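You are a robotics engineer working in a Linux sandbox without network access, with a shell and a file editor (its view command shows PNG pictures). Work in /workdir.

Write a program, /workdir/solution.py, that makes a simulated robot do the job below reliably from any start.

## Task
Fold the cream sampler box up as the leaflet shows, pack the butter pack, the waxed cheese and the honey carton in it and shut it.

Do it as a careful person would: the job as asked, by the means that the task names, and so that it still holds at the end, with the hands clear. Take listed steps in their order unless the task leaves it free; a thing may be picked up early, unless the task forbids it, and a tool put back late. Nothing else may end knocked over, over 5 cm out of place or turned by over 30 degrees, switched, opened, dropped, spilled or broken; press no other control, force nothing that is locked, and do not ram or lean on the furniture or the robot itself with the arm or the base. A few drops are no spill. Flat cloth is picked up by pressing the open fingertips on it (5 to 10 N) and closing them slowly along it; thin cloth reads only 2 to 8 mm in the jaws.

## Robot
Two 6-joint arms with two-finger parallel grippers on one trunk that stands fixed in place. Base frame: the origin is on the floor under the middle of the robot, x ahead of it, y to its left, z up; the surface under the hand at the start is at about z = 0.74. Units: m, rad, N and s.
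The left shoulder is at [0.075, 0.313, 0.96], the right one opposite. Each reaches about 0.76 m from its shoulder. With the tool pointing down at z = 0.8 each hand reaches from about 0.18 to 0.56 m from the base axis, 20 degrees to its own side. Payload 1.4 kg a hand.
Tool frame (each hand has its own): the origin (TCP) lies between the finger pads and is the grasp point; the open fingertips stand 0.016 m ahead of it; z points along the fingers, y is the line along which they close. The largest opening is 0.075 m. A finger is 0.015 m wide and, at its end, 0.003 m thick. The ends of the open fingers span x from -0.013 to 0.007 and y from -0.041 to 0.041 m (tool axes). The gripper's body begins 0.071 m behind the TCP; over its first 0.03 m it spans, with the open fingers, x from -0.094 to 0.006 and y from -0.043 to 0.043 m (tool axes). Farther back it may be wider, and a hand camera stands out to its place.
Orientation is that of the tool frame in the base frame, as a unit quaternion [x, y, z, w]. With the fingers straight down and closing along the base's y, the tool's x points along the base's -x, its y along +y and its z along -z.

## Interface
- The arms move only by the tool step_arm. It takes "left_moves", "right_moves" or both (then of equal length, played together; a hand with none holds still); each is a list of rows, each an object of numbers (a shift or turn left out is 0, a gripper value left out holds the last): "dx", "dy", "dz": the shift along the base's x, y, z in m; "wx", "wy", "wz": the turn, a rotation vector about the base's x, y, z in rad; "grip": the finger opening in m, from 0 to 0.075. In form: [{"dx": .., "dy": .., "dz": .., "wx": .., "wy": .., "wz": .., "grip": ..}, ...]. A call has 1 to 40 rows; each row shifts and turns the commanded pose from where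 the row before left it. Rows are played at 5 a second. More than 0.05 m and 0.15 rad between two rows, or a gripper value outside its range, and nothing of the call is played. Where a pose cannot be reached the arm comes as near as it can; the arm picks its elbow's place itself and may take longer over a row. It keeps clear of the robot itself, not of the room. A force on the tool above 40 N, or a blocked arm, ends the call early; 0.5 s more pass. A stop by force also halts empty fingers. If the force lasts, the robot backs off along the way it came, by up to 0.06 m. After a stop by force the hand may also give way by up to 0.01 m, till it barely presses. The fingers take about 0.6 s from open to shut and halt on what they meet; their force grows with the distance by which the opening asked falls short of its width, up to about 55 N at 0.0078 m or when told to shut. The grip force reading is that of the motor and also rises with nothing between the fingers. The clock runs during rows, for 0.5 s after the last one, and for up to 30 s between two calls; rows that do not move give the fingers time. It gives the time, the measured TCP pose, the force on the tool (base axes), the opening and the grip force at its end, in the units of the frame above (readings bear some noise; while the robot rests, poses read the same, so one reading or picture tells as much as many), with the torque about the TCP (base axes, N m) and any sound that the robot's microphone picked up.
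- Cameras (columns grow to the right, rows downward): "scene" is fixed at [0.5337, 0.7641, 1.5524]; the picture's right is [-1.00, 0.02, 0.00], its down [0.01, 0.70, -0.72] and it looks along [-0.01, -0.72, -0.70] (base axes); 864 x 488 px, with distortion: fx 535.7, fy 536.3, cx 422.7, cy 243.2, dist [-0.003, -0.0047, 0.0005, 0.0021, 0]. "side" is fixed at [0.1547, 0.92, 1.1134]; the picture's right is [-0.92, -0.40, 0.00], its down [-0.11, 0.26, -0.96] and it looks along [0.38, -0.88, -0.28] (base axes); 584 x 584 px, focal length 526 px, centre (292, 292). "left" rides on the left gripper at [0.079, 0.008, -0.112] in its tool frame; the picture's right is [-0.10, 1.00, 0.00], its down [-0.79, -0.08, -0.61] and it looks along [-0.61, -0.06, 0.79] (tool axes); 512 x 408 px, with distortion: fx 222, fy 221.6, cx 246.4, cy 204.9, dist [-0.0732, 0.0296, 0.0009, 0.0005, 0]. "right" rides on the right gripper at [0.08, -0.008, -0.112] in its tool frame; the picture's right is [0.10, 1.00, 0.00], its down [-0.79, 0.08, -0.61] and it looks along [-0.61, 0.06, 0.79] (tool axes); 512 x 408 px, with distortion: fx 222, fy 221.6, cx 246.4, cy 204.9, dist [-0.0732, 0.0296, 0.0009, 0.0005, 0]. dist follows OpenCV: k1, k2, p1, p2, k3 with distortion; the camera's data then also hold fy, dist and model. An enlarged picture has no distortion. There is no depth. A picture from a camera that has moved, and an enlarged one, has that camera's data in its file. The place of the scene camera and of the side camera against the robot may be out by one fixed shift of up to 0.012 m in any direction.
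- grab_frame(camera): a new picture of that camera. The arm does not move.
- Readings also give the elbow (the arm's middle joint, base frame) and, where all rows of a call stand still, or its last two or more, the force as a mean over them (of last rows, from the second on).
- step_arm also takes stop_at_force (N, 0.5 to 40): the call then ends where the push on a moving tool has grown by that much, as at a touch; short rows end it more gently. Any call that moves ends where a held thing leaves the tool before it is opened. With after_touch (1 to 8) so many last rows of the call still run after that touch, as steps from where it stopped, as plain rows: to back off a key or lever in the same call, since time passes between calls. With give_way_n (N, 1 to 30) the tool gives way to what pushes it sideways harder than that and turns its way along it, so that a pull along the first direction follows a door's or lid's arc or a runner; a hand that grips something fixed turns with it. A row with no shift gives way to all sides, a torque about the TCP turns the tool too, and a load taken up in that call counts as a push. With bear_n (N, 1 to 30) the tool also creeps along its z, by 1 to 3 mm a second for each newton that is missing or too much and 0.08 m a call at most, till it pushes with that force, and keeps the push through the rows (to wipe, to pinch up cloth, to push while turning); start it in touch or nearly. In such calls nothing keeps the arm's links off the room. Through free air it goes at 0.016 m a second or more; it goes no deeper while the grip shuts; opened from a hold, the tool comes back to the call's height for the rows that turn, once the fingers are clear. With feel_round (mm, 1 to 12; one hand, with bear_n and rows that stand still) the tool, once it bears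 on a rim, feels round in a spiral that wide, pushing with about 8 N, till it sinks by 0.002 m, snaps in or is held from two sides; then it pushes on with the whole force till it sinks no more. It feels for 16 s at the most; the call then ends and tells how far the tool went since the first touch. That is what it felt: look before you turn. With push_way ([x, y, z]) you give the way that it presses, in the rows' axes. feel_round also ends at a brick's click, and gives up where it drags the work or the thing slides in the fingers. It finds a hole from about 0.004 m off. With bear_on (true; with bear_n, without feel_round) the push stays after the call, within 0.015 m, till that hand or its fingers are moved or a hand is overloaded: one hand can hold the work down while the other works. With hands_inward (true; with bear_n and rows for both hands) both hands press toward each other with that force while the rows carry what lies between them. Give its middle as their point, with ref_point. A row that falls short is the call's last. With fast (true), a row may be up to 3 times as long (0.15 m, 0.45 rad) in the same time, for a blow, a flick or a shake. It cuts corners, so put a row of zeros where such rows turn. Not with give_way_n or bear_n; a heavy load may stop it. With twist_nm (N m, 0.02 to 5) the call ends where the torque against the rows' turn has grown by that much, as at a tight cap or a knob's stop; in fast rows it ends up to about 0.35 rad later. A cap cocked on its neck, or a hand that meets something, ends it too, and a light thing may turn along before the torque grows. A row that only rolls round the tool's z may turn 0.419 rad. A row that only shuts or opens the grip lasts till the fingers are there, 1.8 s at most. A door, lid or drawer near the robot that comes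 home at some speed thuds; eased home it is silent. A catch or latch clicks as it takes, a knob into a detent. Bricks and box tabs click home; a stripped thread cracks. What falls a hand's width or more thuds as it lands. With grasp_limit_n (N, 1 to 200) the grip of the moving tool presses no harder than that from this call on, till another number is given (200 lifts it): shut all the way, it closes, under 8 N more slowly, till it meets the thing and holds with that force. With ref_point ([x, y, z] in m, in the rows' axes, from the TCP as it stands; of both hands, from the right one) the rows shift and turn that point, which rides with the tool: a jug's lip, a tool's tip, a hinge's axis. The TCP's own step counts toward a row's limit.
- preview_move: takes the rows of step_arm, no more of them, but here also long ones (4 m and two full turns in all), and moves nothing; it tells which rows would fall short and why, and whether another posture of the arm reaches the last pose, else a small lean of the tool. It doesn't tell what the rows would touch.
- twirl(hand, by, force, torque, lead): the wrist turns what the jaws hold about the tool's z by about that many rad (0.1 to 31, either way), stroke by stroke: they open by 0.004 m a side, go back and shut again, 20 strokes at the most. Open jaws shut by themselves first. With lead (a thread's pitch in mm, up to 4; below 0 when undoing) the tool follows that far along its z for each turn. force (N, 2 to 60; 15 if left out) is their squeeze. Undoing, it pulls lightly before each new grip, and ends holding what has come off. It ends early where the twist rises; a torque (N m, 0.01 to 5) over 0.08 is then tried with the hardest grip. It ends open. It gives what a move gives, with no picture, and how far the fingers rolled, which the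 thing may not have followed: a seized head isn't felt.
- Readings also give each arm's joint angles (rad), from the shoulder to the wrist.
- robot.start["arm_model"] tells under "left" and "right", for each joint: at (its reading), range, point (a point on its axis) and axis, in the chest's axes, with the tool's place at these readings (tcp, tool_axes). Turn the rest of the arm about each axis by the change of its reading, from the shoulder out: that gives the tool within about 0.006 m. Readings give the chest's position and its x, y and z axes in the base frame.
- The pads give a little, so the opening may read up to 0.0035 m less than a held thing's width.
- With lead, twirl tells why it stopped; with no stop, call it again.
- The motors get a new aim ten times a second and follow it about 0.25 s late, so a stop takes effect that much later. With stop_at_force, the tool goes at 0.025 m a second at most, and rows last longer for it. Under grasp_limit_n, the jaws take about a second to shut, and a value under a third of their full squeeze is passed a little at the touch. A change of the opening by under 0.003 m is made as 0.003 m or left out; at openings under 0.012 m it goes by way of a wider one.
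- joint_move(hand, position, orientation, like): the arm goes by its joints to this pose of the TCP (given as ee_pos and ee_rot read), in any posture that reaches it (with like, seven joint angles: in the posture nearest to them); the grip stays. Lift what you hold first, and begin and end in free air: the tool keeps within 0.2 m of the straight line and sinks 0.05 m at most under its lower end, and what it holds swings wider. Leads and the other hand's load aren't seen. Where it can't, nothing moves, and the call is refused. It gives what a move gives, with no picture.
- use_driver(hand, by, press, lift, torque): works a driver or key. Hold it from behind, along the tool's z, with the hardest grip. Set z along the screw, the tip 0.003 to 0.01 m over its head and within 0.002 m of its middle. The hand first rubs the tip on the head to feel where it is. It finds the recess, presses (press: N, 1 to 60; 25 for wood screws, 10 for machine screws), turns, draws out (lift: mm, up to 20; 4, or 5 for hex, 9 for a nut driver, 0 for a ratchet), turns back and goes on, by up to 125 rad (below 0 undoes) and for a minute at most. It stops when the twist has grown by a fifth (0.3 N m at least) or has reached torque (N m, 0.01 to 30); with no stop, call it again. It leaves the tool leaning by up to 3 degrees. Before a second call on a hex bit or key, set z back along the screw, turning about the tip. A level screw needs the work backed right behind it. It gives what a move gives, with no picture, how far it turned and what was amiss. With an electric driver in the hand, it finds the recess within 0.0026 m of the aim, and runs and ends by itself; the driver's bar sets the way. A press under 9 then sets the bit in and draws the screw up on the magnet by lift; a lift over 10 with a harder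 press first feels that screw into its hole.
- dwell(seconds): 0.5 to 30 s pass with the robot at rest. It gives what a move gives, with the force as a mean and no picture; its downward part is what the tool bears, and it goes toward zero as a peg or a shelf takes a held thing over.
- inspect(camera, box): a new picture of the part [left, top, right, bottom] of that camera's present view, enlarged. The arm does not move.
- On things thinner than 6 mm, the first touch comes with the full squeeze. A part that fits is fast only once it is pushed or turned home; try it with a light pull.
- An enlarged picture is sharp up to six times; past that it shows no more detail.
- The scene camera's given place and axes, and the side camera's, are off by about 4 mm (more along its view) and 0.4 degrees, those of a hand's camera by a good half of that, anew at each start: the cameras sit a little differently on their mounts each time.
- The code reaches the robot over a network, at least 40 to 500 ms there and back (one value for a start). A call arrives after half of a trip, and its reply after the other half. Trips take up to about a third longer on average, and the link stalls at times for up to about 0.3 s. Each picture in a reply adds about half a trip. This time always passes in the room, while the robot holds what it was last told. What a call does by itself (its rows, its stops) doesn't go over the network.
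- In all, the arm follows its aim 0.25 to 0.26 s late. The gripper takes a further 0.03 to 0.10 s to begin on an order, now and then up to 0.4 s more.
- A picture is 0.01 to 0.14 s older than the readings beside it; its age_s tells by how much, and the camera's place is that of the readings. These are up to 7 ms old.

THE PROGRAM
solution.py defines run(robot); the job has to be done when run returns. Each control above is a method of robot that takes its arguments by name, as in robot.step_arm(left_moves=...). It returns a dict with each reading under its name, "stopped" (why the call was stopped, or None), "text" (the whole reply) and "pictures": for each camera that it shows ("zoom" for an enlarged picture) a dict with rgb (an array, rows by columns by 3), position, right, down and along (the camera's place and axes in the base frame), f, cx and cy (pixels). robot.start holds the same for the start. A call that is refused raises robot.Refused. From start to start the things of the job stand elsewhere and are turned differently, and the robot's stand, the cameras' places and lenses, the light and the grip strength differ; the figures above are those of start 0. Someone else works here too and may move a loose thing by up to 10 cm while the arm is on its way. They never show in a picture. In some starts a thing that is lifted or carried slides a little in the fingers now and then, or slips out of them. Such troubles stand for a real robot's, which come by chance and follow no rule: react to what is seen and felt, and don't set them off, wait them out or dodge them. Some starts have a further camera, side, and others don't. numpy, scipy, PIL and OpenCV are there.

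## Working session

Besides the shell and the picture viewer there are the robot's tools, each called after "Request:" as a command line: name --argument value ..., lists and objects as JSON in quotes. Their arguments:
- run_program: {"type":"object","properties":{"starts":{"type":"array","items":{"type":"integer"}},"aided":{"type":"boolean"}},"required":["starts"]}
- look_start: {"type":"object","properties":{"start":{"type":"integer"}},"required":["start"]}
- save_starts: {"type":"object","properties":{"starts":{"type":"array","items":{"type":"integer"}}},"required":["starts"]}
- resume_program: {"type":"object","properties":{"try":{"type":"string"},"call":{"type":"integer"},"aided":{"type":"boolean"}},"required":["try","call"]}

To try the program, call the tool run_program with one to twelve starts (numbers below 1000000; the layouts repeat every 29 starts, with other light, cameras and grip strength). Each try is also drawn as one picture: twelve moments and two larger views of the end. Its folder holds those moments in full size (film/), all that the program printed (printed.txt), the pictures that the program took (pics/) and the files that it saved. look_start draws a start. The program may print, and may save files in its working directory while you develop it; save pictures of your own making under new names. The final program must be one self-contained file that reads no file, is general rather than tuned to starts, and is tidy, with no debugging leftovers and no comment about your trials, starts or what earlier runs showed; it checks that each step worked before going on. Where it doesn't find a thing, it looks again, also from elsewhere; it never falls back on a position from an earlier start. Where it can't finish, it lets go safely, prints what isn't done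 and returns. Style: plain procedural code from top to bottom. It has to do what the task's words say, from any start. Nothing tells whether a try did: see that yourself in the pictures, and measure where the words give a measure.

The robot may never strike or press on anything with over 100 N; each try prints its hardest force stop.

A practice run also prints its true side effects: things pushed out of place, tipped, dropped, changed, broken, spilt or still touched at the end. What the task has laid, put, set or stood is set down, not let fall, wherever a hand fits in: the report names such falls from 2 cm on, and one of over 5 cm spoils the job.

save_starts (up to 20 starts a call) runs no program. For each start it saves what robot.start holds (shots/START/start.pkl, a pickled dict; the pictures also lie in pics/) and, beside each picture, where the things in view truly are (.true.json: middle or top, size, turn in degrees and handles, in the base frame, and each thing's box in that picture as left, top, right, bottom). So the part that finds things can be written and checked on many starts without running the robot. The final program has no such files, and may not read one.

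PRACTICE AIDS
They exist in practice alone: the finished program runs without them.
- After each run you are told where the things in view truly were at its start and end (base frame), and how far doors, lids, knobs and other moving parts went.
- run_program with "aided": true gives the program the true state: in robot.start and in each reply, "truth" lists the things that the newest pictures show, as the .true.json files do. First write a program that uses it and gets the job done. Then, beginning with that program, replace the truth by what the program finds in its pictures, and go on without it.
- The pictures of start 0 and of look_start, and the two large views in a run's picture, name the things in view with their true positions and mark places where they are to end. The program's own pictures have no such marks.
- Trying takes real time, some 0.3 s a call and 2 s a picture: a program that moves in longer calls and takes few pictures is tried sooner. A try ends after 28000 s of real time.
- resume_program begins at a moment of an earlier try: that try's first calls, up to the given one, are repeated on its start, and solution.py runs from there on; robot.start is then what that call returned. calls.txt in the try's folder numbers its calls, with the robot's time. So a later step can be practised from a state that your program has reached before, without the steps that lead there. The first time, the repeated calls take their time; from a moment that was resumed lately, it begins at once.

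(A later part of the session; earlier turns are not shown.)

```bash
cd /workdir && cat w/s2.py; cat w/lib.py
```

```text
from steps import *
def over(x,h,o,e,L,top=175,key=None,wait=2,F=8,r=None,a0=10):
    r=r or L-.010; w=[]
    for a in np.linspace(a0,130,13):
        c,s=cs(a); w.append(P(o+r*(e*c+Z*s),F=(Z*c-e*s)*5 if a>40 else -e*3+Z*4))
    x.go(**{h:w}); x.st('130',[h],key)
    w=[]
    for a in np.linspace(140,top,4):
        c,s=cs(a); w.append(P(o+r*(e*c+Z*s)+Z*.004,F=(Z*c-e*s)*F))
    x.go(**{h:w+[P()]}); None
    x.go(**{h:[P()]*(wait*5)}); None
    w=[]
    for a in np.linspace(top,70,5):
        c,s=cs(a); w.append(P(o+r*(e*c+Z*s),F=[0,0,0]))
    x.go(**{h:w+[P(o+e*(L+.02)+Z*(L+.02))]})
    x.st('rest',[],key)
def flap2(x):
    e=x.B@[1,0,0]; key=['fl','lid','bw']; R=across(e); p=x.W(-63,0,35); o=x.W(240,0,0); L=.0415
    x.go(right=[P(p+Z*.08,R,.04,[0,0,0]),P(p),P(g=0),P(),P()],left=[P(o+e*(L+.03)+Z*.06,lean(e,40,across(e)),0,[0,0,0])])
    x.go(right=[P(p+Z*.012,lean(e,-6,R),F=Z*1),P()]); x.st('lifted',H,key); x.zoom('side',x.W(100,0,20),.25)
    x.go(left=[P(o+e*(L+.02)+Z*.008),P(o+e*(L-.016)+Z*.008)],v=.015); x.st('under',['left'],key)
    x.go(right=[P(p,R,F=[0,0,0]),P(g=.04),P(),P(),P(p+Z*.09)]); x.st('down',['left'],key)
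    hold(x,'right',x.W(170,0,0),lean(-e,25,across(e)),F=20); x.st('held',H,key); x.zoom('side',o,.12)
    over(x,'left',o,e,L,key=key,a0=20); x.zoom('side',o,.12)
    unhold(x,'right')
def over(x,h,o,e,L,key=None,wait=2,T=8,r=None,steps=((35,50,65),(80,95),(110,125),(140,155),(170,175))):
    r=r or L-.010
    for A in steps:
        w=[]
        for a in A:
            c,s=cs(a); w.append(P(o+r*(e*c+Z*s)+Z*.002,F=(Z*c-e*s)*T))
        x.go(**{h:w}); x.st(str(a),[h],key)
    x.go(**{h:[P(F=-14*Z-2*e)]+[P()]*(wait*5)}); None
    w=[]
    for a in np.linspace(175,70,5):
        c,s=cs(a); w.append(P(o+r*(e*c+Z*s),F=[0,0,0]))
    x.go(**{h:w+[P(o+e*(L+.02)+Z*(L+.02))]})
    x.st('rest',[],key)
def wing2(x,h):
    s=sg(h); k=other(h); e=x.B@[0,s,0]; o=x.W(190,s*97.3,0); key=['Lw','Rw','lid','bw']; L=.042; R=across(e); p=x.W(35,-s*101.5,33)
    x.go(**{k:[P(p+Z*.09,R,.04,[0,0,0]),P(p),P(g=0),P(),P()],h:[P(o+e*(L+.03)+Z*.08,lean(e,45,R),0,[0,0,0])]})
    x.go(**{k:[P(p+Z*.018,lean(e,-3,R),F=Z*1),P()]}); x.st('lifted',[k],key); x.zoom('side',x.W(100,0,20),.25)
    x.go(**{h:[P(o+e*(L+.02)+Z*.007),P(o+e*(L-.013)+Z*.007)]},v=.015)
    x.go(**{k:[P(p,R,F=[0,0,0]),P(g=.04),P(),P(),P(p+Z*.1)]}); x.st('down',[h],key)
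    hold(x,k,x.W(178,-s*35,0),lean(-e,15,R),F=20); x.st('held',H,key)
    x.setframe(); o=x.W(190,s*97.3,0)
    over(x,h,o,e,L,key=key,T=5.5,steps=((35,50,65),(80,95,110,125),(140,155,170,175))); x.zoom('side',o,.15)
    unhold(x,k); x.setframe()
def set_lid(x,top=65):
    e=x.B@[1,0,0]; key=['fl','lid','bw']; R=across(e); p=x.W(-63,0,35); o=x.W(66.5,0,0); L=.215; r=L-.022
    x.go(right=[P(p+Z*.08,R,.04,[0,0,0]),P(p),P(g=0),P(),P()],left=[P(o+e*(L+.03)+Z*.06,lean(e,50,R),0,[0,0,0])])
    x.go(right=[P(p+Z*.014,lean(e,-7,R),F=Z*1),P()]); x.st('lifted',[],key)
    x.go(left=[P(o+e*(L+.02)+Z*.008),P(o+e*r+Z*.008)],v=.015)
    def at(a): c,s=cs(a); return P(o+r*(e*c+Z*s),lean(e,np.interp(a,[10,60],[50,60]),R),F=(Z*c-e*s)*1)
    x.go(right=[P(p,R,F=[0,0,0]),P(F=-6*Z)],left=[at(5),at(10)]); x.st('down',H,key)
    x.go(left=[at(a) for a in np.linspace(15,top,8)]+[P()]*3); x.st('top',H,key); x.zoom('side',x.W(100,0,80),.25)
    x.go(left=[at(a) for a in np.linspace(top,12,6)]+[P(o+e*(L+.03)+Z*.04,F=[0,0,0])],right=[P(F=[0,0,0])]); x.st('rest',[],key)
    x.go(right=[P(g=.04),P(),P(),P(p+Z*.1)]); x.setframe(); x.st('free',[],key)
def fold(x,h,o,e,L,ph,T,lk=20):
    k=other(h); R=across(e); key=['Lw','Rw','lid','bw','fl']
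    x.go(**{h:[P(o+e*(L+.03)+Z*.08,lean(e,45,R),0,[0,0,0]),P(o+e*(L+.025)+Z*.008)]})
    x.go(**{h:[P(o+e*(L-.013)+Z*.007)]},v=.015)
    d=ph-x.W(66.5,x.L(ph)[1],0); r=np.linalg.norm(d); U=d/r; o2=ph-d
    def at(a): c,s=cs(a); return o2+r*(U*c+Z*s)
    x.go(**{k:[P(at(50)+Z*.03,lean(-e,lk,R),0,[0,0,0])]+[P(at(a)) for a in (50,40,30,20,10)]})
    x.go(**{k:[P(ph+Z*.003,F=-3*Z),P(F=-20*Z)]},v=.008,df=6); x.st('held',H,key)
    over(x,h,o,e,L,key=key,T=T,steps=((35,50,65),(80,95,110,125),(140,155,170,175)))
    x.go(**{k:[P(F=[0,0,0])]+[P(at(a)) for a in (10,20,30,40,50)]+[P(at(50)+Z*.04)]},df=8); x.st('free',[],key); x.zoom('side',o+Z*.03,.2); x.setframe()
def over(x,h,o,e,L,key=None,T=7,wait=2,**kw):
    def at(d,z): return o+e*d/1000+Z*z/1000
    if L==.0415:
        x.go(**{h:[P(at(26,20),F=T*(.8*Z-.3*e)),P(at(16,30),F=T*(.55*Z-.7*e)),P(at(-2,33),F=T*(.15*Z-e)),P()]},v=.008); x.st('across',[h],key)
        x.go(**{h:[P(at(15,35),F=[0,0,0]),P(at(50,50))]},df=6); x.st('rest',[],key); return
    x.go(**{h:[P(at(26,20),F=T*(.8*Z-.3*e)),P(at(16,30),F=T*(.55*Z-.7*e))]},v=.008); None
    x.go(**{h:[P(at(0,33),F=T*(.15*Z-e)),P(at(-20,28),F=-T*e),P()]},v=.008); x.st('across',[h],key)
    x.go(**{h:[P(at(-28,16),F=T*(-.7*Z-.6*e)),P(at(-30,5),F=-12*Z-2*e)]+[P()]*(wait*5)},v=.008); None
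    x.go(**{h:[P(at(-26,18),F=[0,0,0]),P(at(-10,32)),P(at(15,38)),P(at(50,65))]},df=6); x.st('rest',[],key)
def pliers(x,h):
    s=sg(h); k=other(h); R=across(x.B@[0,1,0]); key=['Lbe','Rbe','Ls','Rs']
    hold(x,k,x.W(-15,-s*55,0),lean(x.B@[0,-s,0],20,R),F=15)
    x.go(**{h:[P(x.W(100,s*87,110),R,.052,[0,0,0]),P(x.W(100,s*87,22))]})
    x.go(**{h:[P(x.W(60,s*87,22),F=x.B@[-2,0,0]),P(x.W(28,s*87,22)),P()]},v=.012); x.st('pushed',[h],key)
    x.go(**{h:[P(x.W(22,s*99,22),g=0,F=[0,0,0])]+[P()]*8},v=.004); x.st('shut',[h],key)
    x.go(**{h:[P(x.W(28,s*87,22),g=.052),P(x.W(70,s*87,22)),P(x.W(70,s*87,120))]},v=.015); x.st('rest',[h],key)
    unhold(x,k); x.setframe()
def pack(x,h,name,v,along,slide=0,N=5):
    t=thing(x,name); p=np.r_[t['centre'][:2],.74+.012]; yb=np.degrees(np.arctan2(x.B[1,0],x.B[0,0]))
    b=yb+(90 if along else 0); b=(b+90)%180-90
    if abs(b)>60: b=-sg(h)*abs(b) if abs(abs(b)-90)<1e-6 else (b if b*sg(h)<0 else b-180*np.sign(b))
    a=t['yaw'] if name[0]!='w' else 0; per=180 if name[0]=='b' else 90
    a=(a-b+per/2)%per-per/2+b if name[0]=='b' else (a+45)%90-45
    q=x.W(3,v,15.5)-(x.B@[.015,-.007,0] if h=='left' else 0); x.log(name,a,b)
    x.go(**{h:[P(p+Z*.12,yawR(a),.075,[0,0,0]),P(p)]})
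    x.go(**{h:P(g=0)},grasp_limit_n=N); x.go(**{h:[P(),P()]}); x.st("grip",[h],[])
    f=x.r[h+'_contact_force'][2]
    x.go(**{h:[P(p+Z*.13),P(q+Z*.125,yawR(b)),P(q+Z*.05),P()]}); x.log('  w',x.r[h+'_contact_force'][2]-f,x.L(np.array(thing(x,name)['centre'])),x.L(x.tip(h)))
    w=x.r[h+'_width']; q2=q+x.B@[0,slide/1000,0]
    x.go(**{h:[P(q+Z*.01),P(q),P(q2),P()]},v=.008)
    x.go(**{h:[P(g=min(w+.014,.075)),P(),P(),P(q2+Z*.12)]},grasp_limit_n=200); t=thing(x,name); x.log('  at',x.L(np.array(t['centre'])),t['yaw'])
def lidpt(x,b,l,r,n=0):
    c,s=cs(b); c2,s2=cs(b+l); return x.W(66.5+51.3*c+r*c2+n*s2,0,1.5+51.3*s+r*s2-n*c2)
def close(x):
    e=x.B@[1,0,0]; R=across(e); p=x.W(-63,0,35); key=['fl','lid','bw','Lw','Rw','Lbe','Rbe']
    x.go(right=[P(p+Z*.1,R,.03,[0,0,0]),P(p),P(g=0),P(),P(F=-5*Z)],left=[P(x.W(280,0,120),lean(e,55,R),0,[0,0,0]),P(x.W(270,0,20))])
    x.go(left=P(x.W(218,0,20)))
    def at(b,l,T=1.5): c,s=cs(b+l); return P(lidpt(x,b,l,100,3),lean(e,np.interp(b+l,[60,150],[55,15]),R),F=T*(Z*c-e*s)-e*1.5*min(b/60,1))
    for A in (((5,28),(20,28),(35,28)),((50,28),(65,30),(80,32)),((88,36),(90,45))):
        x.go(left=[at(*a) for a in A]); x.st(str(A[-1]),['left'],key)
    x.zoom('side',x.W(0,0,60),.2)
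    x.go(right=[P(g=.03,F=[0,0,0]),P(),P(),P(p+Z*.03-e*.005),P(x.W(-90,0,60),lean(-e,30,R),0),P(x.W(-71,0,35))])
    for A in (((90,55),(88,65)),((86,75),(86,80)),((88,88),(90,92))):
        x.go(left=[at(*a) for a in A]+[P()],v=.01); x.st(str(A[-1]),['left'],key); x.zoom('side',x.W(0,0,50),.15)
    x.go(left=[P(F=-8*Z-3*e),P(),P()]); x.st('press',['left'],key)
    x.go(left=[P(F=[0,0,0]),P(x.W(0,0,200))],right=[P(),P(x.W(-120,0,120))],v=.015); x.st('free',[],key); x.zoom('side',x.W(0,0,50),.15)
    x.done(x.rb.dwell(seconds=10)); x.st('later',[],key)
def close(x):
    e=x.B@[1,0,0]; R=across(e); p=x.W(-63,0,35); key=['fl','lid','bw','Lw','Rw','Lbe','Rbe']; d=-e*.012
    x.go(right=[P(p+Z*.1,R,.03,[0,0,0]),P(p),P(g=0),P(),P(F=-5*Z)],left=[P(x.W(280,0,120),lean(e,55,R),0,[0,0,0]),P(x.W(270,0,20))])
    x.go(left=P(x.W(205,0,20)))
    def at(b,l,r,T=1.5,U=0,t=55): c,s=cs(b+l); return P(lidpt(x,b,l,r,3)+d,lean(e,t,R),F=T*(Z*c-e*s)+U*Z)
    x.go(left=[at(0,l,90) for l in (30,50,70,90,105,70)]+[at(0,50,60,0),at(0,60,40,0)]); x.st('pre',['left'],key)
    for A in (((5,70,40,1,3),(15,65,40,1,4),(30,60,40,1,3)),((50,55,40,2,2),(70,50,40,2,1),(88,45,40,2))):
        x.go(left=[at(*a) for a in A],v=.015); x.st(str(A[-1]),['left'],key)
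    x.zoom('side',x.W(0,0,60),.2)
    x.go(left=[at(75,30,40,0),at(75,30,85,0),at(88,42,85,2,t=50)]); x.st('re',['left'],key)
    x.go(right=[P(g=.03,F=[0,0,0]),P(),P(),P(p+Z*.03-e*.005),P(x.W(-90,0,60),lean(-e,35,R),0),P(x.W(-71,0,35))])
    for A in (((90,55),(88,65)),((86,75),(86,80)),((88,88),(90,92))):
        x.go(left=[at(*a,85,2,t=30) for a in A]+[P()],v=.01); x.st(str(A[-1]),['left'],key); x.zoom('side',x.W(0,0,50),.15)
    x.go(left=[P(F=-8*Z-3*e),P(),P()]); x.st('press',['left'],key)
    x.go(left=[P(F=[0,0,0]),P(x.W(0,0,200))],right=[P(),P(x.W(-120,0,120))],v=.015); x.st('free',[],key); x.zoom('side',x.W(0,0,50),.15)
    x.done(x.rb.dwell(seconds=10)); x.st('later',[],key)
def tilt_tray(x,top=58):
    e=x.B@[1,0,0]; R=across(e); p=x.W(-63,0,35); key=['fl','lid','bw']; o=x.W(66.5,0,1.5); ax=np.cross(Z,e)
    x.go(right=[P(p+Z*.1,R,.03,[0,0,0]),P(p),P(g=0),P(),P(F=-5*Z)],left=[P(x.W(190,0,150),lean(e,15,R),0,[0,0,0]),P(x.W(178,0,50))])
    x.go(left=[P(x.W(182,0,10),F=-3*Z),P(x.W(182,0,3),F=-15*Z)],v=.01); x.st('held',H,key)
    def at(a,F=3): Q=rot(ax,a); return P(o+Q@(p-o),Q@R,F=Q@Z*F*.3-Z*F)
    x.go(right=[at(a) for a in np.linspace(5,top,8)]+[P()]*3); x.st('top',H,key); x.zoom('side',x.W(60,0,60),.22)
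    x.go(right=[at(a,0) for a in np.linspace(top,30,4)])
    x.go(right=[at(a,0) for a in (30,20,10,0,0)],left=[P(F=[0,0,0]),P(x.W(180,0,40)),P(x.W(165,0,80)),P(x.W(140,0,130)),P(x.W(140,0,180))],v=.02,df=8); x.st('rest',[],key)
def close(x):
    e=x.B@[1,0,0]; R=across(e); p=x.W(-63,0,35); key=['fl','lid','bw','Lw','Rw','Lbe','Rbe']; d=-e*.012; r=55
    x.go(right=[P(F=-5*Z)],left=[P(x.W(280,0,190),lean(e,55,R),0,[0,0,0]),P(x.W(240,0,40))])
    def at(b,l,r,T=1.5,U=0,t=55): c,s=cs(b+l); return P(lidpt(x,b,l,r,3)+d,lean(e,t,R),F=T*(Z*c-e*s)-U*e)
    x.go(left=[at(22,15,r,0)]); x.st('pre',['left'],key)
    for A in (((35,20,r),(50,22,r)),((65,25,r,2),(80,28,r,2),(90,30,r,2,1))):
        x.go(left=[at(*a) for a in A],right=P(F=-5*Z+2*e),v=.015); x.st(str(A[-1]),['left'],key)
    x.zoom('side',x.W(0,0,60),.2)
    x.go(left=at(60,22,r,0),right=P(F=[0,0,0])); x.setframe()
    x.go(right=[P(g=.03,F=[0,0,0]),P(),P(),P(p+Z*.04),P(x.W(-62,0,65),lean(-e,35,R),0),P(x.W(-62,0,54),F=-3*Z),P(F=-15*Z)],v=.015)
    for A in (((75,25),(90,30),(90,42)),((90,55),(90,65)),((90,72),(90,78)),((90,85),(90,93))):
        x.go(left=[at(*a,r,2.5,2,t=np.interp(a[1],[30,70],[55,30])) for a in A]+[P()],right=P(F=-15*Z+2*e),v=.01); x.st(str(A[-1]),H,key); x.zoom('side',x.W(0,0,50),.15)
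    x.go(left=[P(F=-12*Z-4*e),P(),P()]); x.st('press',['left'],key)
    x.go(left=[P(F=[0,0,0]),P(x.W(20,0,180))],right=[P(F=[0,0,0]),P(x.W(-120,0,120))],v=.015,df=8); x.st('free',[],key); x.zoom('side',x.W(0,0,50),.15)
    x.done(x.rb.dwell(seconds=10)); x.st('later',[],key)
def close(x):
    e=x.B@[1,0,0]; R=across(e); p=x.W(-63,0,35); key=['fl','lid','bw','Lw','Rw','Lbe','Rbe']; d=-e*.010; r=70
    x.go(right=[P(p+Z*.1,R,.03,[0,0,0]),P(p),P(g=0),P(),P(F=-5*Z)],left=[P(x.W(290,0,120),lean(e,55,R),0,[0,0,0]),P(x.W(280,0,22))])
    x.go(left=P(x.W(195,0,18)))
    def at(b,l,r,T=1.5,U=0,t=55): c,s=cs(b+l); return P(lidpt(x,b,l,r,3)+d,lean(e,t,R),F=T*(Z*c-e*s)-U*e)
    for A in (((20,0,90,1),(35,0,80,1),(50,0,r,1)),((65,0,r),(80,0,r),(90,10,r,2),(90,25,r,3))):
        x.go(left=[at(*a) for a in A],right=P(F=-5*Z+2*e),v=.015); x.st(str(A[-1]),['left'],key)
    x.zoom('side',x.W(0,0,60),.2)
    x.go(left=at(85,22,r,1),right=P(F=[0,0,0]))
    x.go(right=[P(g=.025,F=[0,0,0]),P(),P(),P(p+Z*.03),P(x.W(-100,0,60),lean(-e,25,R),0),P(x.W(-80,0,12)),P(x.W(-78,0,0),F=-3*Z),P(F=-12*Z)],v=.012); x.st('stop',H,key)
    x.go(left=[at(90,30,r,2,1),at(90,42,r,2,1)],v=.01); x.setframe()
def tuck(x):
    e=x.B@[1,0,0]; R=across(e); key=['fl','lid','bw','Lw','Rw']; d=-e*.010; r=66
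    def at(b,l,r,T=1.5,U=0,t=55): c,s=cs(b+l); return P(lidpt(x,b,l,r,3)+d,lean(e,np.interp(l,[30,70],[55,42]),R),F=T*(Z*c-e*s)-U*e)
    x.go(left=[at(90,45,r,2),at(90,58,r,2)],v=.01); x.st('58',['left'],key)
    x.go(right=[P(F=[0,0,0]),P(x.W(-110,0,30)),P(x.W(-105,0,72),lean(-e,12,R))],v=.015,df=8)
    x.go(left=[at(90,64,r,2)],right=P(x.W(-92,0,70)),v=.005); x.st('by',H,key); x.zoom('side',x.W(0,0,50),.15)
    x.go(right=[P(x.W(-75,0,62),F=1.5*e),P(x.W(-55,0,58),F=3.5*e),P()],left=P(F=-2*Z-3*e),v=.006); x.st('push',H,key); x.zoom('side',x.W(0,0,50),.15)
    x.go(left=[at(90,82,r,3,2),P()],v=.005); x.st('82',H,key)
    x.go(right=[P(x.W(-90,0,75),F=[0,0,0]),P(x.W(-90,0,30),lean(-e,25,R)),P(x.W(-76,0,10)),P(x.W(-74,0,0),F=-3*Z),P(F=-12*Z)],v=.012); x.st('stop',['left'],key)
    x.go(left=[at(90,92,r,5,1),P()],v=.005); x.st('92',['left'],key)
    x.go(left=[P(F=-10*Z-2*e),P(),P()]); x.st('press',['left'],key)
    x.go(left=[P(F=[0,0,0]),P(x.W(20,0,180))],right=[P(F=[0,0,0]),P(x.W(-120,0,120))],v=.015,df=8); x.st('free',[],key); x.zoom('side',x.W(0,0,50),.15)
    x.done(x.rb.dwell(seconds=20)); x.st('later',[],key)
def flappt(x,l,f,r,n=3):
    c,s=cs(l); c2,s2=cs(l+f); return x.W(66.5-122.2*s-r*s2-n*c2,0,52.8+122.2*c+r*c2-n*s2*-1)
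def tuck(x):
    e=x.B@[1,0,0]; R=across(e); key=['fl','lid','bw','Lw','Rw']; d=-e*.010; r=70; p=x.W(-63,0,35)
    def at(l,T=1.5,U=0,b=90): c,s=cs(b+l); return P(lidpt(x,b,l,r,3)+d,lean(e,np.interp(l,[30,70],[55,42]),R),F=T*(Z*c-e*s)-U*e)
    def fl(l,f,N,rr=28): c,s=cs(l+f); return P(flappt(x,l,f,rr),lean(-e,45,R),F=N*(-c*e-s*Z))
    x.go(left=at(22,1,0,85),right=P(F=[0,0,0]))
    x.go(right=[P(g=.025),P(),P(),P(p+Z*.04),P(x.W(-100,0,130),lean(-e,45,R),0),P(x.W(-55,0,200)),P(flappt(x,20,52,28,25))]); x.st('above',H,key)
    for A in (((28,52,0,1.5,0),(40,62,1,1.5,0),(50,72,2,1.5,.5)),((58,88,4,1.5,2),(64,103,5.5,2,3),(68,112,6,2,3.5)),((72,112,6,5,3),(78,105,5,8,2))):
        x.go(left=[at(l,T,U) for l,f,N,T,U in A]+[P()],right=[fl(min(l,70),f,N) for l,f,N,T,U in A]+[P()],v=.01); x.st(str(A[-1]),H,key); x.zoom('side',x.W(0,0,70),.17)
    x.go(left=at(82,6,0),right=[P(x.W(-70,0,75),F=[0,0,0]),P(x.W(-100,0,100))],v=.012); x.st('off',['left'],key)
    x.go(left=[at(92,8,0),P(F=-12*Z-1*e),P(),P()],v=.005); x.st('92',['left'],key); x.zoom('side',x.W(0,0,50),.15)
    x.go(left=[P(F=[0,0,0]),P(x.W(60,0,150)),P(x.W(160,0,220))],right=[P(x.W(-140,0,160))],v=.02,df=8); x.st('free',[],key); x.zoom('side',x.W(0,0,50),.15)
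    x.done(x.rb.dwell(seconds=20)); x.st('later',[],key)
def flappt(x,l,f,r,n=3):
    c,s=cs(l); c2,s2=cs(l+f); return x.W(66.5-122.2*s-r*s2+n*c2,0,52.8+122.2*c+r*c2+n*s2)
def tuck(x,rr=28):
    e=x.B@[1,0,0]; R=across(e); key=['fl','lid','bw','Lw','Rw']; d=-e*.010; r=70; p=x.W(-63,0,35)
    def at(l,T=1.5,U=0,b=90): c,s=cs(b+l); return P(lidpt(x,b,l,r,3)+d,lean(e,np.interp(l,[30,70],[55,42]),R),F=T*(Z*c-e*s)-U*e)
    def fl(l,f,U,D): return P(flappt(x,l,f,rr)+e*U*.001,lean(-e,np.interp(l,[20,60],[30,48]),R),F=U*e-D*Z)
    x.go(left=at(22,1,0,85),right=P(F=[0,0,0]))
    x.go(right=[P(g=.025),P(),P(),P(p+Z*.04),P(x.W(-100,0,130),lean(-e,30,R),0),P(x.W(-55,0,200)),P(flappt(x,19,52,rr,20))]); x.st('above',H,key); x.setframe()
    x.go(right=[fl(19,52,0,0),fl(28,60,0,1.5),fl(40,62,.2,1.7),fl(50,64,.3,1.7),P()],v=.01); x.st('50',H,key); x.zoom('side',x.W(0,0,70),.17)
    x.go(left=[P(x.W(95,0,120),F=[0,0,0]),P(x.W(95,0,30)+d,lean(e,12,R)),P(x.W(82,0,10)+d),P(x.W(74,0,6)+d)],v=.02)
    x.go(left=[P(x.W(73,0,0)+d,F=-3*Z),P(F=-15*Z)],v=.008); x.st('fence',H,key); x.zoom('side',x.W(0,0,70),.17)
    for A in (((55,80,2.3,2.2),(60,95,4.6,2.3)),((64,108,7,2.4),(66,110,7.5,2.5)),((70,110,7.5,3),(76,108,7,4))):
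        x.go(right=[fl(*a) for a in A]+[P()],v=.008,df=1.5); x.st(str(A[-1]),H,key); x.zoom('scene',x.W(0,0,70),.17)
    x.go(right=[P(x.ctip('right')-e*.008,F=-2*Z),P(x.W(-75,0,70),F=[0,0,0]),P(x.W(-80,0,110))],v=.012); x.st('off',[],key)
    x.go(right=[P(x.W(-35,0,115),lean(-e,25,R)),P(x.W(-35,0,85)),P(x.W(-40,0,55),F=-5*Z),P(F=-12*Z),P(),P()],v=.012); x.st('92',['right'],key); x.zoom('side',x.W(0,0,50),.15)
    x.go(right=[P(F=[0,0,0]),P(x.W(-80,0,160))],v=.02,df=8); x.st('up',[],key)
    x.go(left=[P(F=[0,0,0]),P(x.W(100,0,20)),P(x.W(160,0,160))],v=.02,df=8); x.st('free',[],key); x.zoom('side',x.W(0,0,50),.15)
    x.done(x.rb.dwell(seconds=20)); x.st('later',[],key)
def corner(x,l,f,a=28,b=28,F=(0,0,0),bw=90):
    e=x.B@[1,0,0]; D=lambda t:np.array([-cs(t)[1],cs(t)[0]]); N=lambda t:np.array(cs(t))
    K=np.array([66.5,52.8])+122.2*D(l); A=K-a*D(l)+1.5*N(l); Bq=K+b*D(l+f)+1.5*N(l+f); m=(A+Bq)/2; d=A-Bq
    return P(x.W(m[0],0,m[1]),lean(e,-np.degrees(np.arctan2(d[1],d[0])),across(e)),np.linalg.norm(d)/1000,F)
def tuck(x,a=28,b=28):
    e=x.B@[1,0,0]; R=across(e); key=['fl','lid','bw','Lw','Rw']
    c=corner(x,38,60,a,b); x.go(right=[P(x.W(10,0,215),c[1],c[2]),P(x.W(25,0,190))])
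    x.go(right=[P(x.W(20,0,170)),corner(x,42,60,a,b,-1.5*Z),P()],left=[P(),P(x.W(110,0,140),F=[0,0,0]),P(x.W(200,0,200))],v=.012); x.st('on',['right'],key); x.zoom('side',x.W(0,0,70),.17)
    for A in (((44,75),(46,90)),((48,100),(50,110)),((58,110),(66,110)),((71,110),(76,108))):
        x.go(right=[corner(x,l,f,a,b,-1.5*Z) for l,f in A]+[P(),P()],v=.008); x.st(str(A[-1]),['right'],key)
    x.zoom('side',x.W(0,0,70),.17)
    def back(l,g,t,F): 
        Rr=lean(-e,t,R); return P(lidpt(x,90,l,122.2-a,1.5)-Rr[:,1]*np.sign(Rr[:,1]@e)*g/2,Rr,g,F)
    x.go(right=[back(77,.05,25,-2*Z),back(78,.065,10,-3*Z),P()],v=.008); x.st('open',['right'],key)
    x.go(right=[back(92,.065,5,-6*Z),P(F=-12*Z),P(),P()],v=.008); x.st('down',['right'],key); x.zoom('side',x.W(0,0,50),.15)
    x.go(right=[P(F=[0,0,0]),P(x.W(-70,0,170))],v=.02,df=8); x.st('free',[],key); x.zoom('side',x.W(0,0,50),.15)
    x.done(x.rb.dwell(seconds=20)); x.st('later',[],key)
def astride(x,l,f,b,U,Dn,wmax=.07):
    e=x.B@[1,0,0]; D=lambda t:np.array([-cs(t)[1],cs(t)[0]]); N=lambda t:np.array(cs(t))
    K=np.array([66.5,52.8])+122.2*D(l); Bq=K+b*D(l+f)+1.5*N(l+f); w=np.clip(66.5-(Bq[1]-52.8-1.5)*np.tan(np.radians(min(l,89)))-Bq[0],40,wmax*1000) if l<80 else wmax*1000
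    return P(x.W(Bq[0]+w/2+U,0,Bq[1]),across(e),w/1000,U*e-Dn*Z)
def tuck(x):
    e=x.B@[1,0,0]; R=across(e); key=['fl','lid','bw','Lw','Rw']; d=-e*.010
    x.go(right=[P(x.W(20,0,205),R,.04)])
    x.go(right=[astride(x,19,52,28,0,0),astride(x,28,60,28,0,1.5),astride(x,38,62,28,.2,1.7),astride(x,47,64,28,.3,1.7),P()],v=.01); x.st('47',H,key)
    Rf=lean(e,38,R); off=outer(Rf,e,.07)
    x.go(left=[P(x.W(125,0,120),F=[0,0,0]),P(x.W(150,0,30)+d,Rf,.07,off=off),P(x.W(138,0,10)+d,off=off),P(x.W(128,0,6)+d,off=off)],v=.02)
    x.go(left=[P(x.W(126,0,0)+d,F=-3*Z,off=off),P(F=-15*Z,off=off)],v=.008); x.st('fence',H,key); x.zoom('side',x.W(0,0,70),.17)
    for A in (((54,78,27,1.5,2.3),(60,92,27,2.8,3)),((65,106,25,3.8,3),),((70,108,23,4.3,3.5),),((76,104,18,4.3,4),),((82,98,10,2.5,5),),((90,90,0,0,8),(90,90,0,0,14))):
        x.go(right=[astride(x,*a) for a in A]+[P()],v=.008,df=1.5); x.st(str(A[-1]),['right'],key)
    x.zoom('side',x.W(0,0,70),.17)
    x.go(right=[P(F=[0,0,0]),P(x.W(-40,0,170))],v=.02,df=8); x.st('up',[],key)
    x.go(left=[P(F=[0,0,0]),P(x.W(130,0,50)),P(x.W(220,0,160))],v=.02,df=8); x.st('free',[],key); x.zoom('side',x.W(0,0,50),.15)
    x.done(x.rb.dwell(seconds=20)); x.st('later',[],key)
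def press(x):
    e=x.B@[1,0,0]; R=across(e); key=['fl','lid','bw','Lw','Rw','Lbe','Rbe']
    x.go(right=[P(x.W(-35,0,120),lean(-e,10,R),0),P(x.W(-35,0,85))])
    x.go(right=[P(x.W(-40,0,55),F=-4*Z),P()],v=.008); x.st('4',['right'],key)
    x.go(right=[P(F=-12*Z),P(),P()]); x.st('12',['right'],key)
    x.go(right=[P(F=-25*Z),P(),P()]); x.st('25',['right'],key); x.zoom('side',x.W(0,0,50),.15)
    x.go(right=[P(F=[0,0,0]),P(x.W(-140,0,220))],v=.02,df=8); x.st('up',[],key)
    x.go(left=[P(F=[0,0,0]),P(x.W(130,0,50)),P(x.W(260,0,200))],v=.02,df=8); x.st('free',[],key); x.zoom('side',x.W(0,0,50),.15)
    x.done(x.rb.dwell(seconds=30)); x.st('later',[],key); x.zoom('scene',x.W(0,0,50),.18)
import numpy as np, pickle, os, glob, cv2
from scipy.spatial.transform import Rotation as Rot
np.set_printoptions(precision=1,suppress=True,linewidth=220)
H=('left','right')
DOWN=np.diag([-1.,1,-1])
TIP=np.array([-.003,0,.016])
def rz(d): return Rot.from_euler('z',d,degrees=True).as_matrix()
def rx(d): return Rot.from_euler('x',d,degrees=True).as_matrix()
def ry(d): return Rot.from_euler('y',d,degrees=True).as_matrix()
SH={'right side':'Rs','left side':'Ls','right front ear':'Rfe','left front ear':'Lfe','right back ear':'Rbe','left back ear':'Lbe','front wall':'fw','wall top':'wt','inner wall':'iw','back wall':'bw','lid':'lid','right lid wing':'Rw','left lid wing':'Lw','lid flap':'fl'}
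KP=np.array([80,80,80,10,10,10.]); JJ=[0,1,3,4,5,6]
AM=pickle.load(open('/workdir/shots/0/start.pkl','rb'))['arm_model']
ARM={h:dict(p=np.array(AM[h]['point'])[JJ]+[0,0,.96],a=np.array(AM[h]['axis'])[JJ],q=np.array(AM[h]['at'])[JJ],lim=np.array(AM[h]['range'])[JJ],tcp=np.array(AM[h]['tcp'])+[0,0,.96],R=Rot.from_matrix(np.array(AM[h]['tool_axes']).T).as_matrix()) for h in H}
def fk(h,q):
    m=ARM[h]; R=np.eye(3); t=np.zeros(3); pts=[]; ax=[]
    for p,a,r in zip(m['p'],m['a'],Rot.from_rotvec(m['a']*(q-m['q'])[:,None]).as_matrix()):
        pts.append(R@p+t); ax.append(R@a); t=t+R@(p-r@p); R=R@r
    T=R@m['tcp']+t; ax=np.array(ax)
    return T,R@m['R'],np.vstack([np.cross(ax,T-np.array(pts)).T,ax.T])
def ik(h,p,R,q,off=np.zeros(3)):
    """joint angles that put the tool point off at p, turned as nearly like R as the joint ranges allow"""
    lo,hi=ARM[h]['lim'][:,0]+.05,ARM[h]['lim'][:,1]-.05; w=np.array([1,1,1,.03,.03,.03]); lo[2]=.6; q=np.clip(q,lo,hi)
    for i in range(40):
        T,Rq,Jm=fk(h,q); a=Rq@off; Jm[:3]+=np.cross(Jm[3:].T,a).T
        e=np.r_[p-T-a,Rot.from_matrix(R@Rq.T).as_rotvec()]*w; Jm=Jm*w[:,None]; free=np.ones(6,bool)
        for _ in range(3):
            A=Jm*free; d=np.linalg.solve(A.T@A+2e-6*np.eye(6),A.T@e)
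            stuck=((q<=lo)&(d<0))|((q>=hi)&(d>0))
            if not stuck.any(): break
            free&=~stuck
        q=np.clip(q+d/max(1,abs(d).max()/.2),lo,hi)
        if abs(d).max()<1e-5: break
    return q,np.linalg.norm(e[3:])/.03+np.linalg.norm(e[:3])*20
def P(p=None,R=None,g=None,F=None,off=TIP): return (p,R,g,F,off)
class X:
    def __init__(s,robot,state=None):
        s.rb=robot; s.r=robot.start; s.n=0; s.f=open('log.txt','w'); s.states={}
        s.cmd={h:[np.array(s.r[h+'_ee_pos']),Rot.from_quat(s.r[h+'_ee_rot']).as_matrix(),s.r[h+'_width'],np.array(s.r[h+'_ee_pos']),Rot.from_quat(s.r[h+'_ee_rot']).as_matrix(),np.zeros(3),np.array(s.r[h+'_joint angles'])[JJ]] for h in H} if 'left_ee_pos' in s.r else None
        s.truth=s.r.get('truth')
        if state:
            s.n=state[1]; s.cmd,s.r=pickle.load(open(glob.glob(f'/workdir/runs/{state[0]:03d}_*/states.pkl')[0],'rb'))[state[1]]
            s.truth=s.r.get('truth')
    def log(s,*a): print(*a,file=s.f,flush=True)
    def done(s,r):
        s.n+=1
        if 'left_ee_pos' in r: s.r={k:v for k,v in r.items() if k!='pictures'}
        if 'truth' in r: s.truth=r['truth']
        s.states[s.n]=({h:[np.array(x) for x in s.cmd[h]] for h in H},s.r); pickle.dump(s.states,open('states.pkl','wb'))
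        return r
    def pose(s,h): return np.array(s.r[h+'_ee_pos']),Rot.from_quat(s.r[h+'_ee_rot']).as_matrix()
    def tip(s,h,off=TIP): p,R=s.pose(h); return p+R@off
    def ctip(s,h,off=TIP): return s.cmd[h][3]+s.cmd[h][4]@off
    def box(s):
        t=[t for t in s.truth if t['name']=='cream sampler box'][0]
        return np.array([t['centre'][0],t['centre'][1],.74]),rz(t['yaw']+90)
    def ang(s): return {SH[t['name'][18:]]:t['now'] for t in s.truth if 'now' in t}
    def setframe(s): s.c,s.B=s.box()
    def W(s,u,v,z): return s.c+s.B@np.array([u,v,z])/1000
    def L(s,p): return s.B.T@(p-s.c)*1000
    def go(s,left=None,right=None,v=.03,w=.13,df=3,**kw):
        """each: list of P(...) way points; equal number for both hands"""
        W={h:(x if isinstance(x,list) else [x]) for h,x in zip(H,(left,right)) if x is not None}
        warned=False; rows={h:[] for h in W}; poses={h:[] for h in W}
        cur={h:list(s.cmd[h]) for h in W}   # cmd p,R,g, wanted p,R,F,q
        for k in range(max(len(x) for x in W.values())):
            n=1; seg={}
            for h in W:
                wp=W[h][k] if k<len(W[h]) else P()
                p,R,g,F,off=wp
                g0,p0,R0,F0=cur[h][2:6]; R=R0 if R is None else R; g=g0 if g is None else g; F=F0 if F is None else np.array(F,float)
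                t0=p0+R0@off; p=t0 if p is None else p
                rv=Rot.from_matrix(R@R0.T).as_rotvec(); seg[h]=(t0,p,R0,rv,g0,g,F0,F,off)
                n=max(n,int(np.ceil(np.linalg.norm(p-t0)/v)),int(np.ceil(np.linalg.norm(rv)/w)),int(np.ceil(np.linalg.norm(F-F0)/df)))
            for h in W:
                t0,p,R0,rv,g0,g,F0,F,off=seg[h]
                for i in range(1,n+1):
                    R=Rot.from_rotvec(rv*i/n).as_matrix()@R0; pw=t0+(p-t0)*i/n-R@off; f=F0+(F-F0)*i/n
                    q,e=ik(h,pw+R@off,R,cur[h][6],off)
                    if e>.09 and not warned: warned=True; s.log('  UNREACH',h,round(e,3),s.L(pw+R@off),q)
                    _,Rq,Jm=fk(h,q); lim=ARM[h]['lim']; pc,Rc,_=fk(h,np.clip(q+Jm.T@np.r_[f,np.cross(Rq@off,f)]/KP,lim[:,0]+.03,lim[:,1]-.03))
                    d=pc-cur[h][0]; r=Rot.from_matrix(Rc@cur[h][1].T).as_rotvec(); gg=float(g0+(g-g0)*i/n)
                    if np.linalg.norm(d)<5e-5 and np.linalg.norm(r)<3e-4: pc,Rc=cur[h][:2]; d=r=np.zeros(3)
                    rows[h].append(dict(dx=float(d[0]),dy=float(d[1]),dz=float(d[2]),wx=float(r[0]),wy=float(r[1]),wz=float(r[2]),grip=min(max(gg,0),.075)))
                    cur[h]=[pc,Rc,gg,pw,R,f,q]; poses[h].append(cur[h])
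        N=len(next(iter(rows.values()))); r2={h:[] for h in rows}; p2={h:[] for h in rows}
        for i in range(N):
            k=int(max(max(np.linalg.norm([rows[h][i][c] for c in ('dx','dy','dz')])/.048,np.linalg.norm([rows[h][i][c] for c in ('wx','wy','wz')])/.148) for h in rows))+1
            for h in rows:
                r2[h]+=[{c:(v if c=='grip' else v/k) for c,v in rows[h][i].items()}]*k; p2[h]+=[poses[h][i]]*k
        rows,poses=r2,p2; N=len(next(iter(rows.values())))
        for a in range(0,N,40):
            r=s.rb.step_arm(**{h+'_moves':rows[h][a:a+40] for h in rows},**kw)
            for h in rows: s.cmd[h]=list(poses[h][min(a+40,N)-1])
            if r['stopped']:
                s.log('  STOP',r['stopped'])
                for h in H:
                    p=np.array(r[h+'_ee_pos']); R=Rot.from_quat(r[h+'_ee_rot']).as_matrix()
                    s.cmd[h]=[p,R,s.cmd[h][2],p,R,np.zeros(3),np.array(r[h+'_joint angles'])[JJ]]
            if extra(r): s.log('  TEXT',extra(r))
            for k in r:
                if 'sound' in k or 'short' in k or 'reach' in k or 'hear' in k: s.log('  *',k,r[k])
            s.done(r)
            if r['stopped'] or any('reach' in k for k in r): raise RuntimeError('stopped')
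        return r
    def st(s,tag,hands=H,keys=None):
        c,B=s.box(); o=f'{s.n} {tag}: box{s.L(c)[:2]} {np.degrees(np.arctan2((s.B.T@B)[1,0],(s.B.T@B)[0,0])):.0f}'
        t=[t for t in s.truth if t['name']=='cream sampler box'][0]
        if t['tilt']: o+=f" tilt{t['tilt']}"
        for h in hands:
            o+=f" {h[0].upper()} tip{s.L(s.tip(h))} err{s.L(s.ctip(h))-s.L(s.tip(h))} F{s.B.T@np.array(s.r[h+'_contact_force'])} w{s.r[h+'_width']*1000:.0f}"
        s.log(o,' '.join(f'{k}={v:.0f}' for k,v in s.ang().items() if abs(v)>.5 and (keys is None or k in keys)))
    def pic(s,cam): return s.done(s.rb.grab_frame(camera=cam))['pictures'][cam]
    def zoom(s,cam,P,r=.15):
        c=s.rb.start['pictures'][cam] if cam in s.rb.start.get('pictures',{}) and 'dist' in s.rb.start['pictures'].get('left',{}) else None
        if c is None:
            st=glob.glob(os.getcwd())[0].split('start')[1].split('_')[0]
            c=pickle.load(open(f'/workdir/shots/{st}/start.pkl','rb'))['pictures'][cam]
        d=P-c['position']; z=d@c['along']; x=c['f']*(d@c['right'])/z+c['cx']; y=c['f']*(d@c['down'])/z+c['cy']; k=c['f']*r/z
        h,w=c['rgb'].shape[:2]; ky=k*h/w
        return s.done(s.rb.inspect(camera=cam,box=[int(max(x-k,0)),int(max(y-ky,0)),int(min(x+k,w)),int(min(y+ky,h))]))['pictures']['zoom']
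import re
def extra(r): return [l for l in r['text'].split('\n') if not re.match(r'(left|right|chest|time)',l)]
def _sync(s,h,p,R):
    q,e=ik(h,p,R,np.array(s.r[h+'_joint angles'])[JJ])
    r=s.rb.joint_move(hand=h,position=[float(v) for v in p],orientation=[float(v) for v in Rot.from_matrix(R).as_quat()],like=[float(v) for v in np.insert(q,2,0)])
    s.cmd[h]=[p,R,s.cmd[h][2],p,R,np.zeros(3),q]; s.done(r)
    s.log('sync',h,np.degrees(np.array(r[h+'_joint angles'])[JJ]-q),extra(r))
X.sync=_sync
```

```bash
cd /workdir && cat solution.py; ls runs | tail -8; ls runs/070_start1 runs/066*; for r in 019 020 024 025 029 030 055 056; do echo "#$r"; ls runs/${r}*/*.py 2>/dev/null; done; cat runs/070_start1/log.txt; cat runs/070_start8/log.txt
```

```text
import sys; sys.path.insert(0,'/workdir/v')
import dev
def run(robot): dev.run(robot)
067_start1
067_start13
067_start3
067_start8
068_start0
069_start0
070_start1
070_start8
runs/066_start0:
calls.txt
film
film.png
log.txt
pics
printed.txt
solution.py
states.pkl

runs/070_start1:
calls.txt
ck_180.pkl
ck_206.pkl
ck_42.pkl
ck_71.pkl
film
film.png
log.txt
pics
printed.txt
solution.py
trace.txt
#019
runs/019_start0/solution.py
#020
runs/020_start0/solution.py
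#024
runs/024_start0/solution.py
#025
runs/025_start0/solution.py
#029
runs/029_start0/solution.py
#030
runs/030_start0/solution.py
#055
runs/055_start0/solution.py
#056
runs/056_start0/solution.py
  35 cal [1.5 1.4 1.5 0.8 1.4 1.1 1.5 2.5] gauge [-1.7 -5.7 -0.6]
  near 144.0 far 630.0
  42 butter [432.1 301.1 117. ] err [-1.1 -0.2] -1
  42 waxed  [261.5 273.7  -5.2] err [1.2 3.3] 0
  42 honey  [ 238.8 -264.2   14. ] err [-4.5  1.5] -3
== 0 finding the box and the things ok n=42 t=68 cpu=2 [407.  57. 199.]  
  46 butter [435.3 298.6 116.4] err [ 2.1 -2.7] -2
  55 waxed  [262.7 270.9  -5.4] err [2.5 0.6] 0
  65 honey  [ 240.7 -261.9   15.1] err [-2.5  3.7] -2
== 1 making room ok n=71 t=130 cpu=0 [407.  57. 199.]  
  75 box l ok 1.00/233 [405.3  50.3 198.3] err [ 0.1 -1.  -0.1] 
  85 box l ok 0.99/248 [389.   48.7 226.7] err [ 0.8 -0.6 -0.7] 
  95 box l ok 0.98/253 [372.6  53.9 247.8] err [ 0.3  0.5 -0.6] 
  105 box l ok 1.00/275 [359.9  55.5 266.9] err [ 0.7  1.1 -0.5] 
  115 box l ok 1.00/262 [341.6  51.  284.4] err [0.3 0.7 0. ] 
  125 box l ok 1.00/234 [315.4  42.7 302.6] err [0.2 0.4 0.2] 
  135 box l ok 1.00/213 [286.6  31.9 323. ] err [-0.7  1.6 -0.4] 
  145 box l ok 1.00/209 [285.8  26.2 338.6] err [-0.4  0.8  0.2] 
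  155 box l ok 1.00/207 [293.8  17.8 348.6] err [-0.5  1.4  0.2] 
  161 !! square_blank: the flat box does not come to its place
  170 box l ok 1.00/208 [314.5  14.2 354. ] err [-0.8 -0.1 -0.4] 
  180 box l ok 1.00/209 [311.    3.9 358.6] err [-0.2  0.6  0.2] 
== 2 laying the box square ok n=180 t=385 cpu=3 [313.   9.  -1.]  
  206 cal [1.5 1.1 2.1 2.7 2.5 1.7 1.4 1.2 1.6 1.7 1.7 3.4 3.7 2.7 2.8 2.4] gauge [ 1.4 -4.5 -0.2]
== 3 measuring the box ok n=206 t=438 cpu=2 [313.   9.  -1.]  
  35 cal [1.6 0.8 1.8 1.4 2.4 1.6 2.3 1.5] gauge [5.1 2.8 0.4]
  near 288.0 far 798.0
  42 butter [515.8 127.   69.1] err [-2.3 -1.8] 0
  42 waxed  [415.6 191.4  -0.1] err [-5.5 -4.5] 6
  42 honey  [ 551.9 -485.2   37.6] err [1.8 5. ] 0
== 0 finding the box and the things ok n=42 t=61 cpu=2 [ 524. -144.  245.]  
  46 waxed  [422.3 188.   -6. ] err [ 1.3 -7.8] 0
  55 butter [516.4 123.5  69.2] err [-1.7 -5.3] 0
== 1 making room ok n=61 t=102 cpu=0 [ 524. -144.  245.]  
  64 box l ok 1.00/331 [ 529.4 -145.7  245.4] err [ 0.3 -4.5 -0. ] 
  74 box l ok 0.98/238 [434.2  28.8 248.8] err [ 1.1 -5.   0.4] 
  84 box l ok 1.00/221 [378.1  47.  279.8] err [ 1.1 -5.9  0.5] 
  94 box l ok 1.00/215 [343.   32.7 310.2] err [ 0.9 -6.1 -0.2] 
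  104 box l ok 1.00/196 [323.1  13.2 334.7] err [ 2.  -7.7  0.3] 
  114 box l ok 1.00/193 [323.7   9.5 348.5] err [ 2.6 -7.3  0.2] 
  124 box l ok 1.00/197 [347.2   6.6 354. ] err [ 2.1 -6.2 -0.4] 
  134 box l ok 1.00/196 [342.2  -0.4 360.1] err [ 2.2 -6.2 -0.3] 
== 2 laying the box square ok n=134 t=265 cpu=2 [335.   3.   0.]  
  160 cal [3.  1.5 1.6 2.4 2.4 1.9 2.6 2.1 1.5 2.4 2.3 2.6 2.8 2.4 2.8 2.7] gauge [ 9.4  0.9 -0. ]
== 3 measuring the box ok n=160 t=312 cpu=1 [335.   3.   0.]  
```

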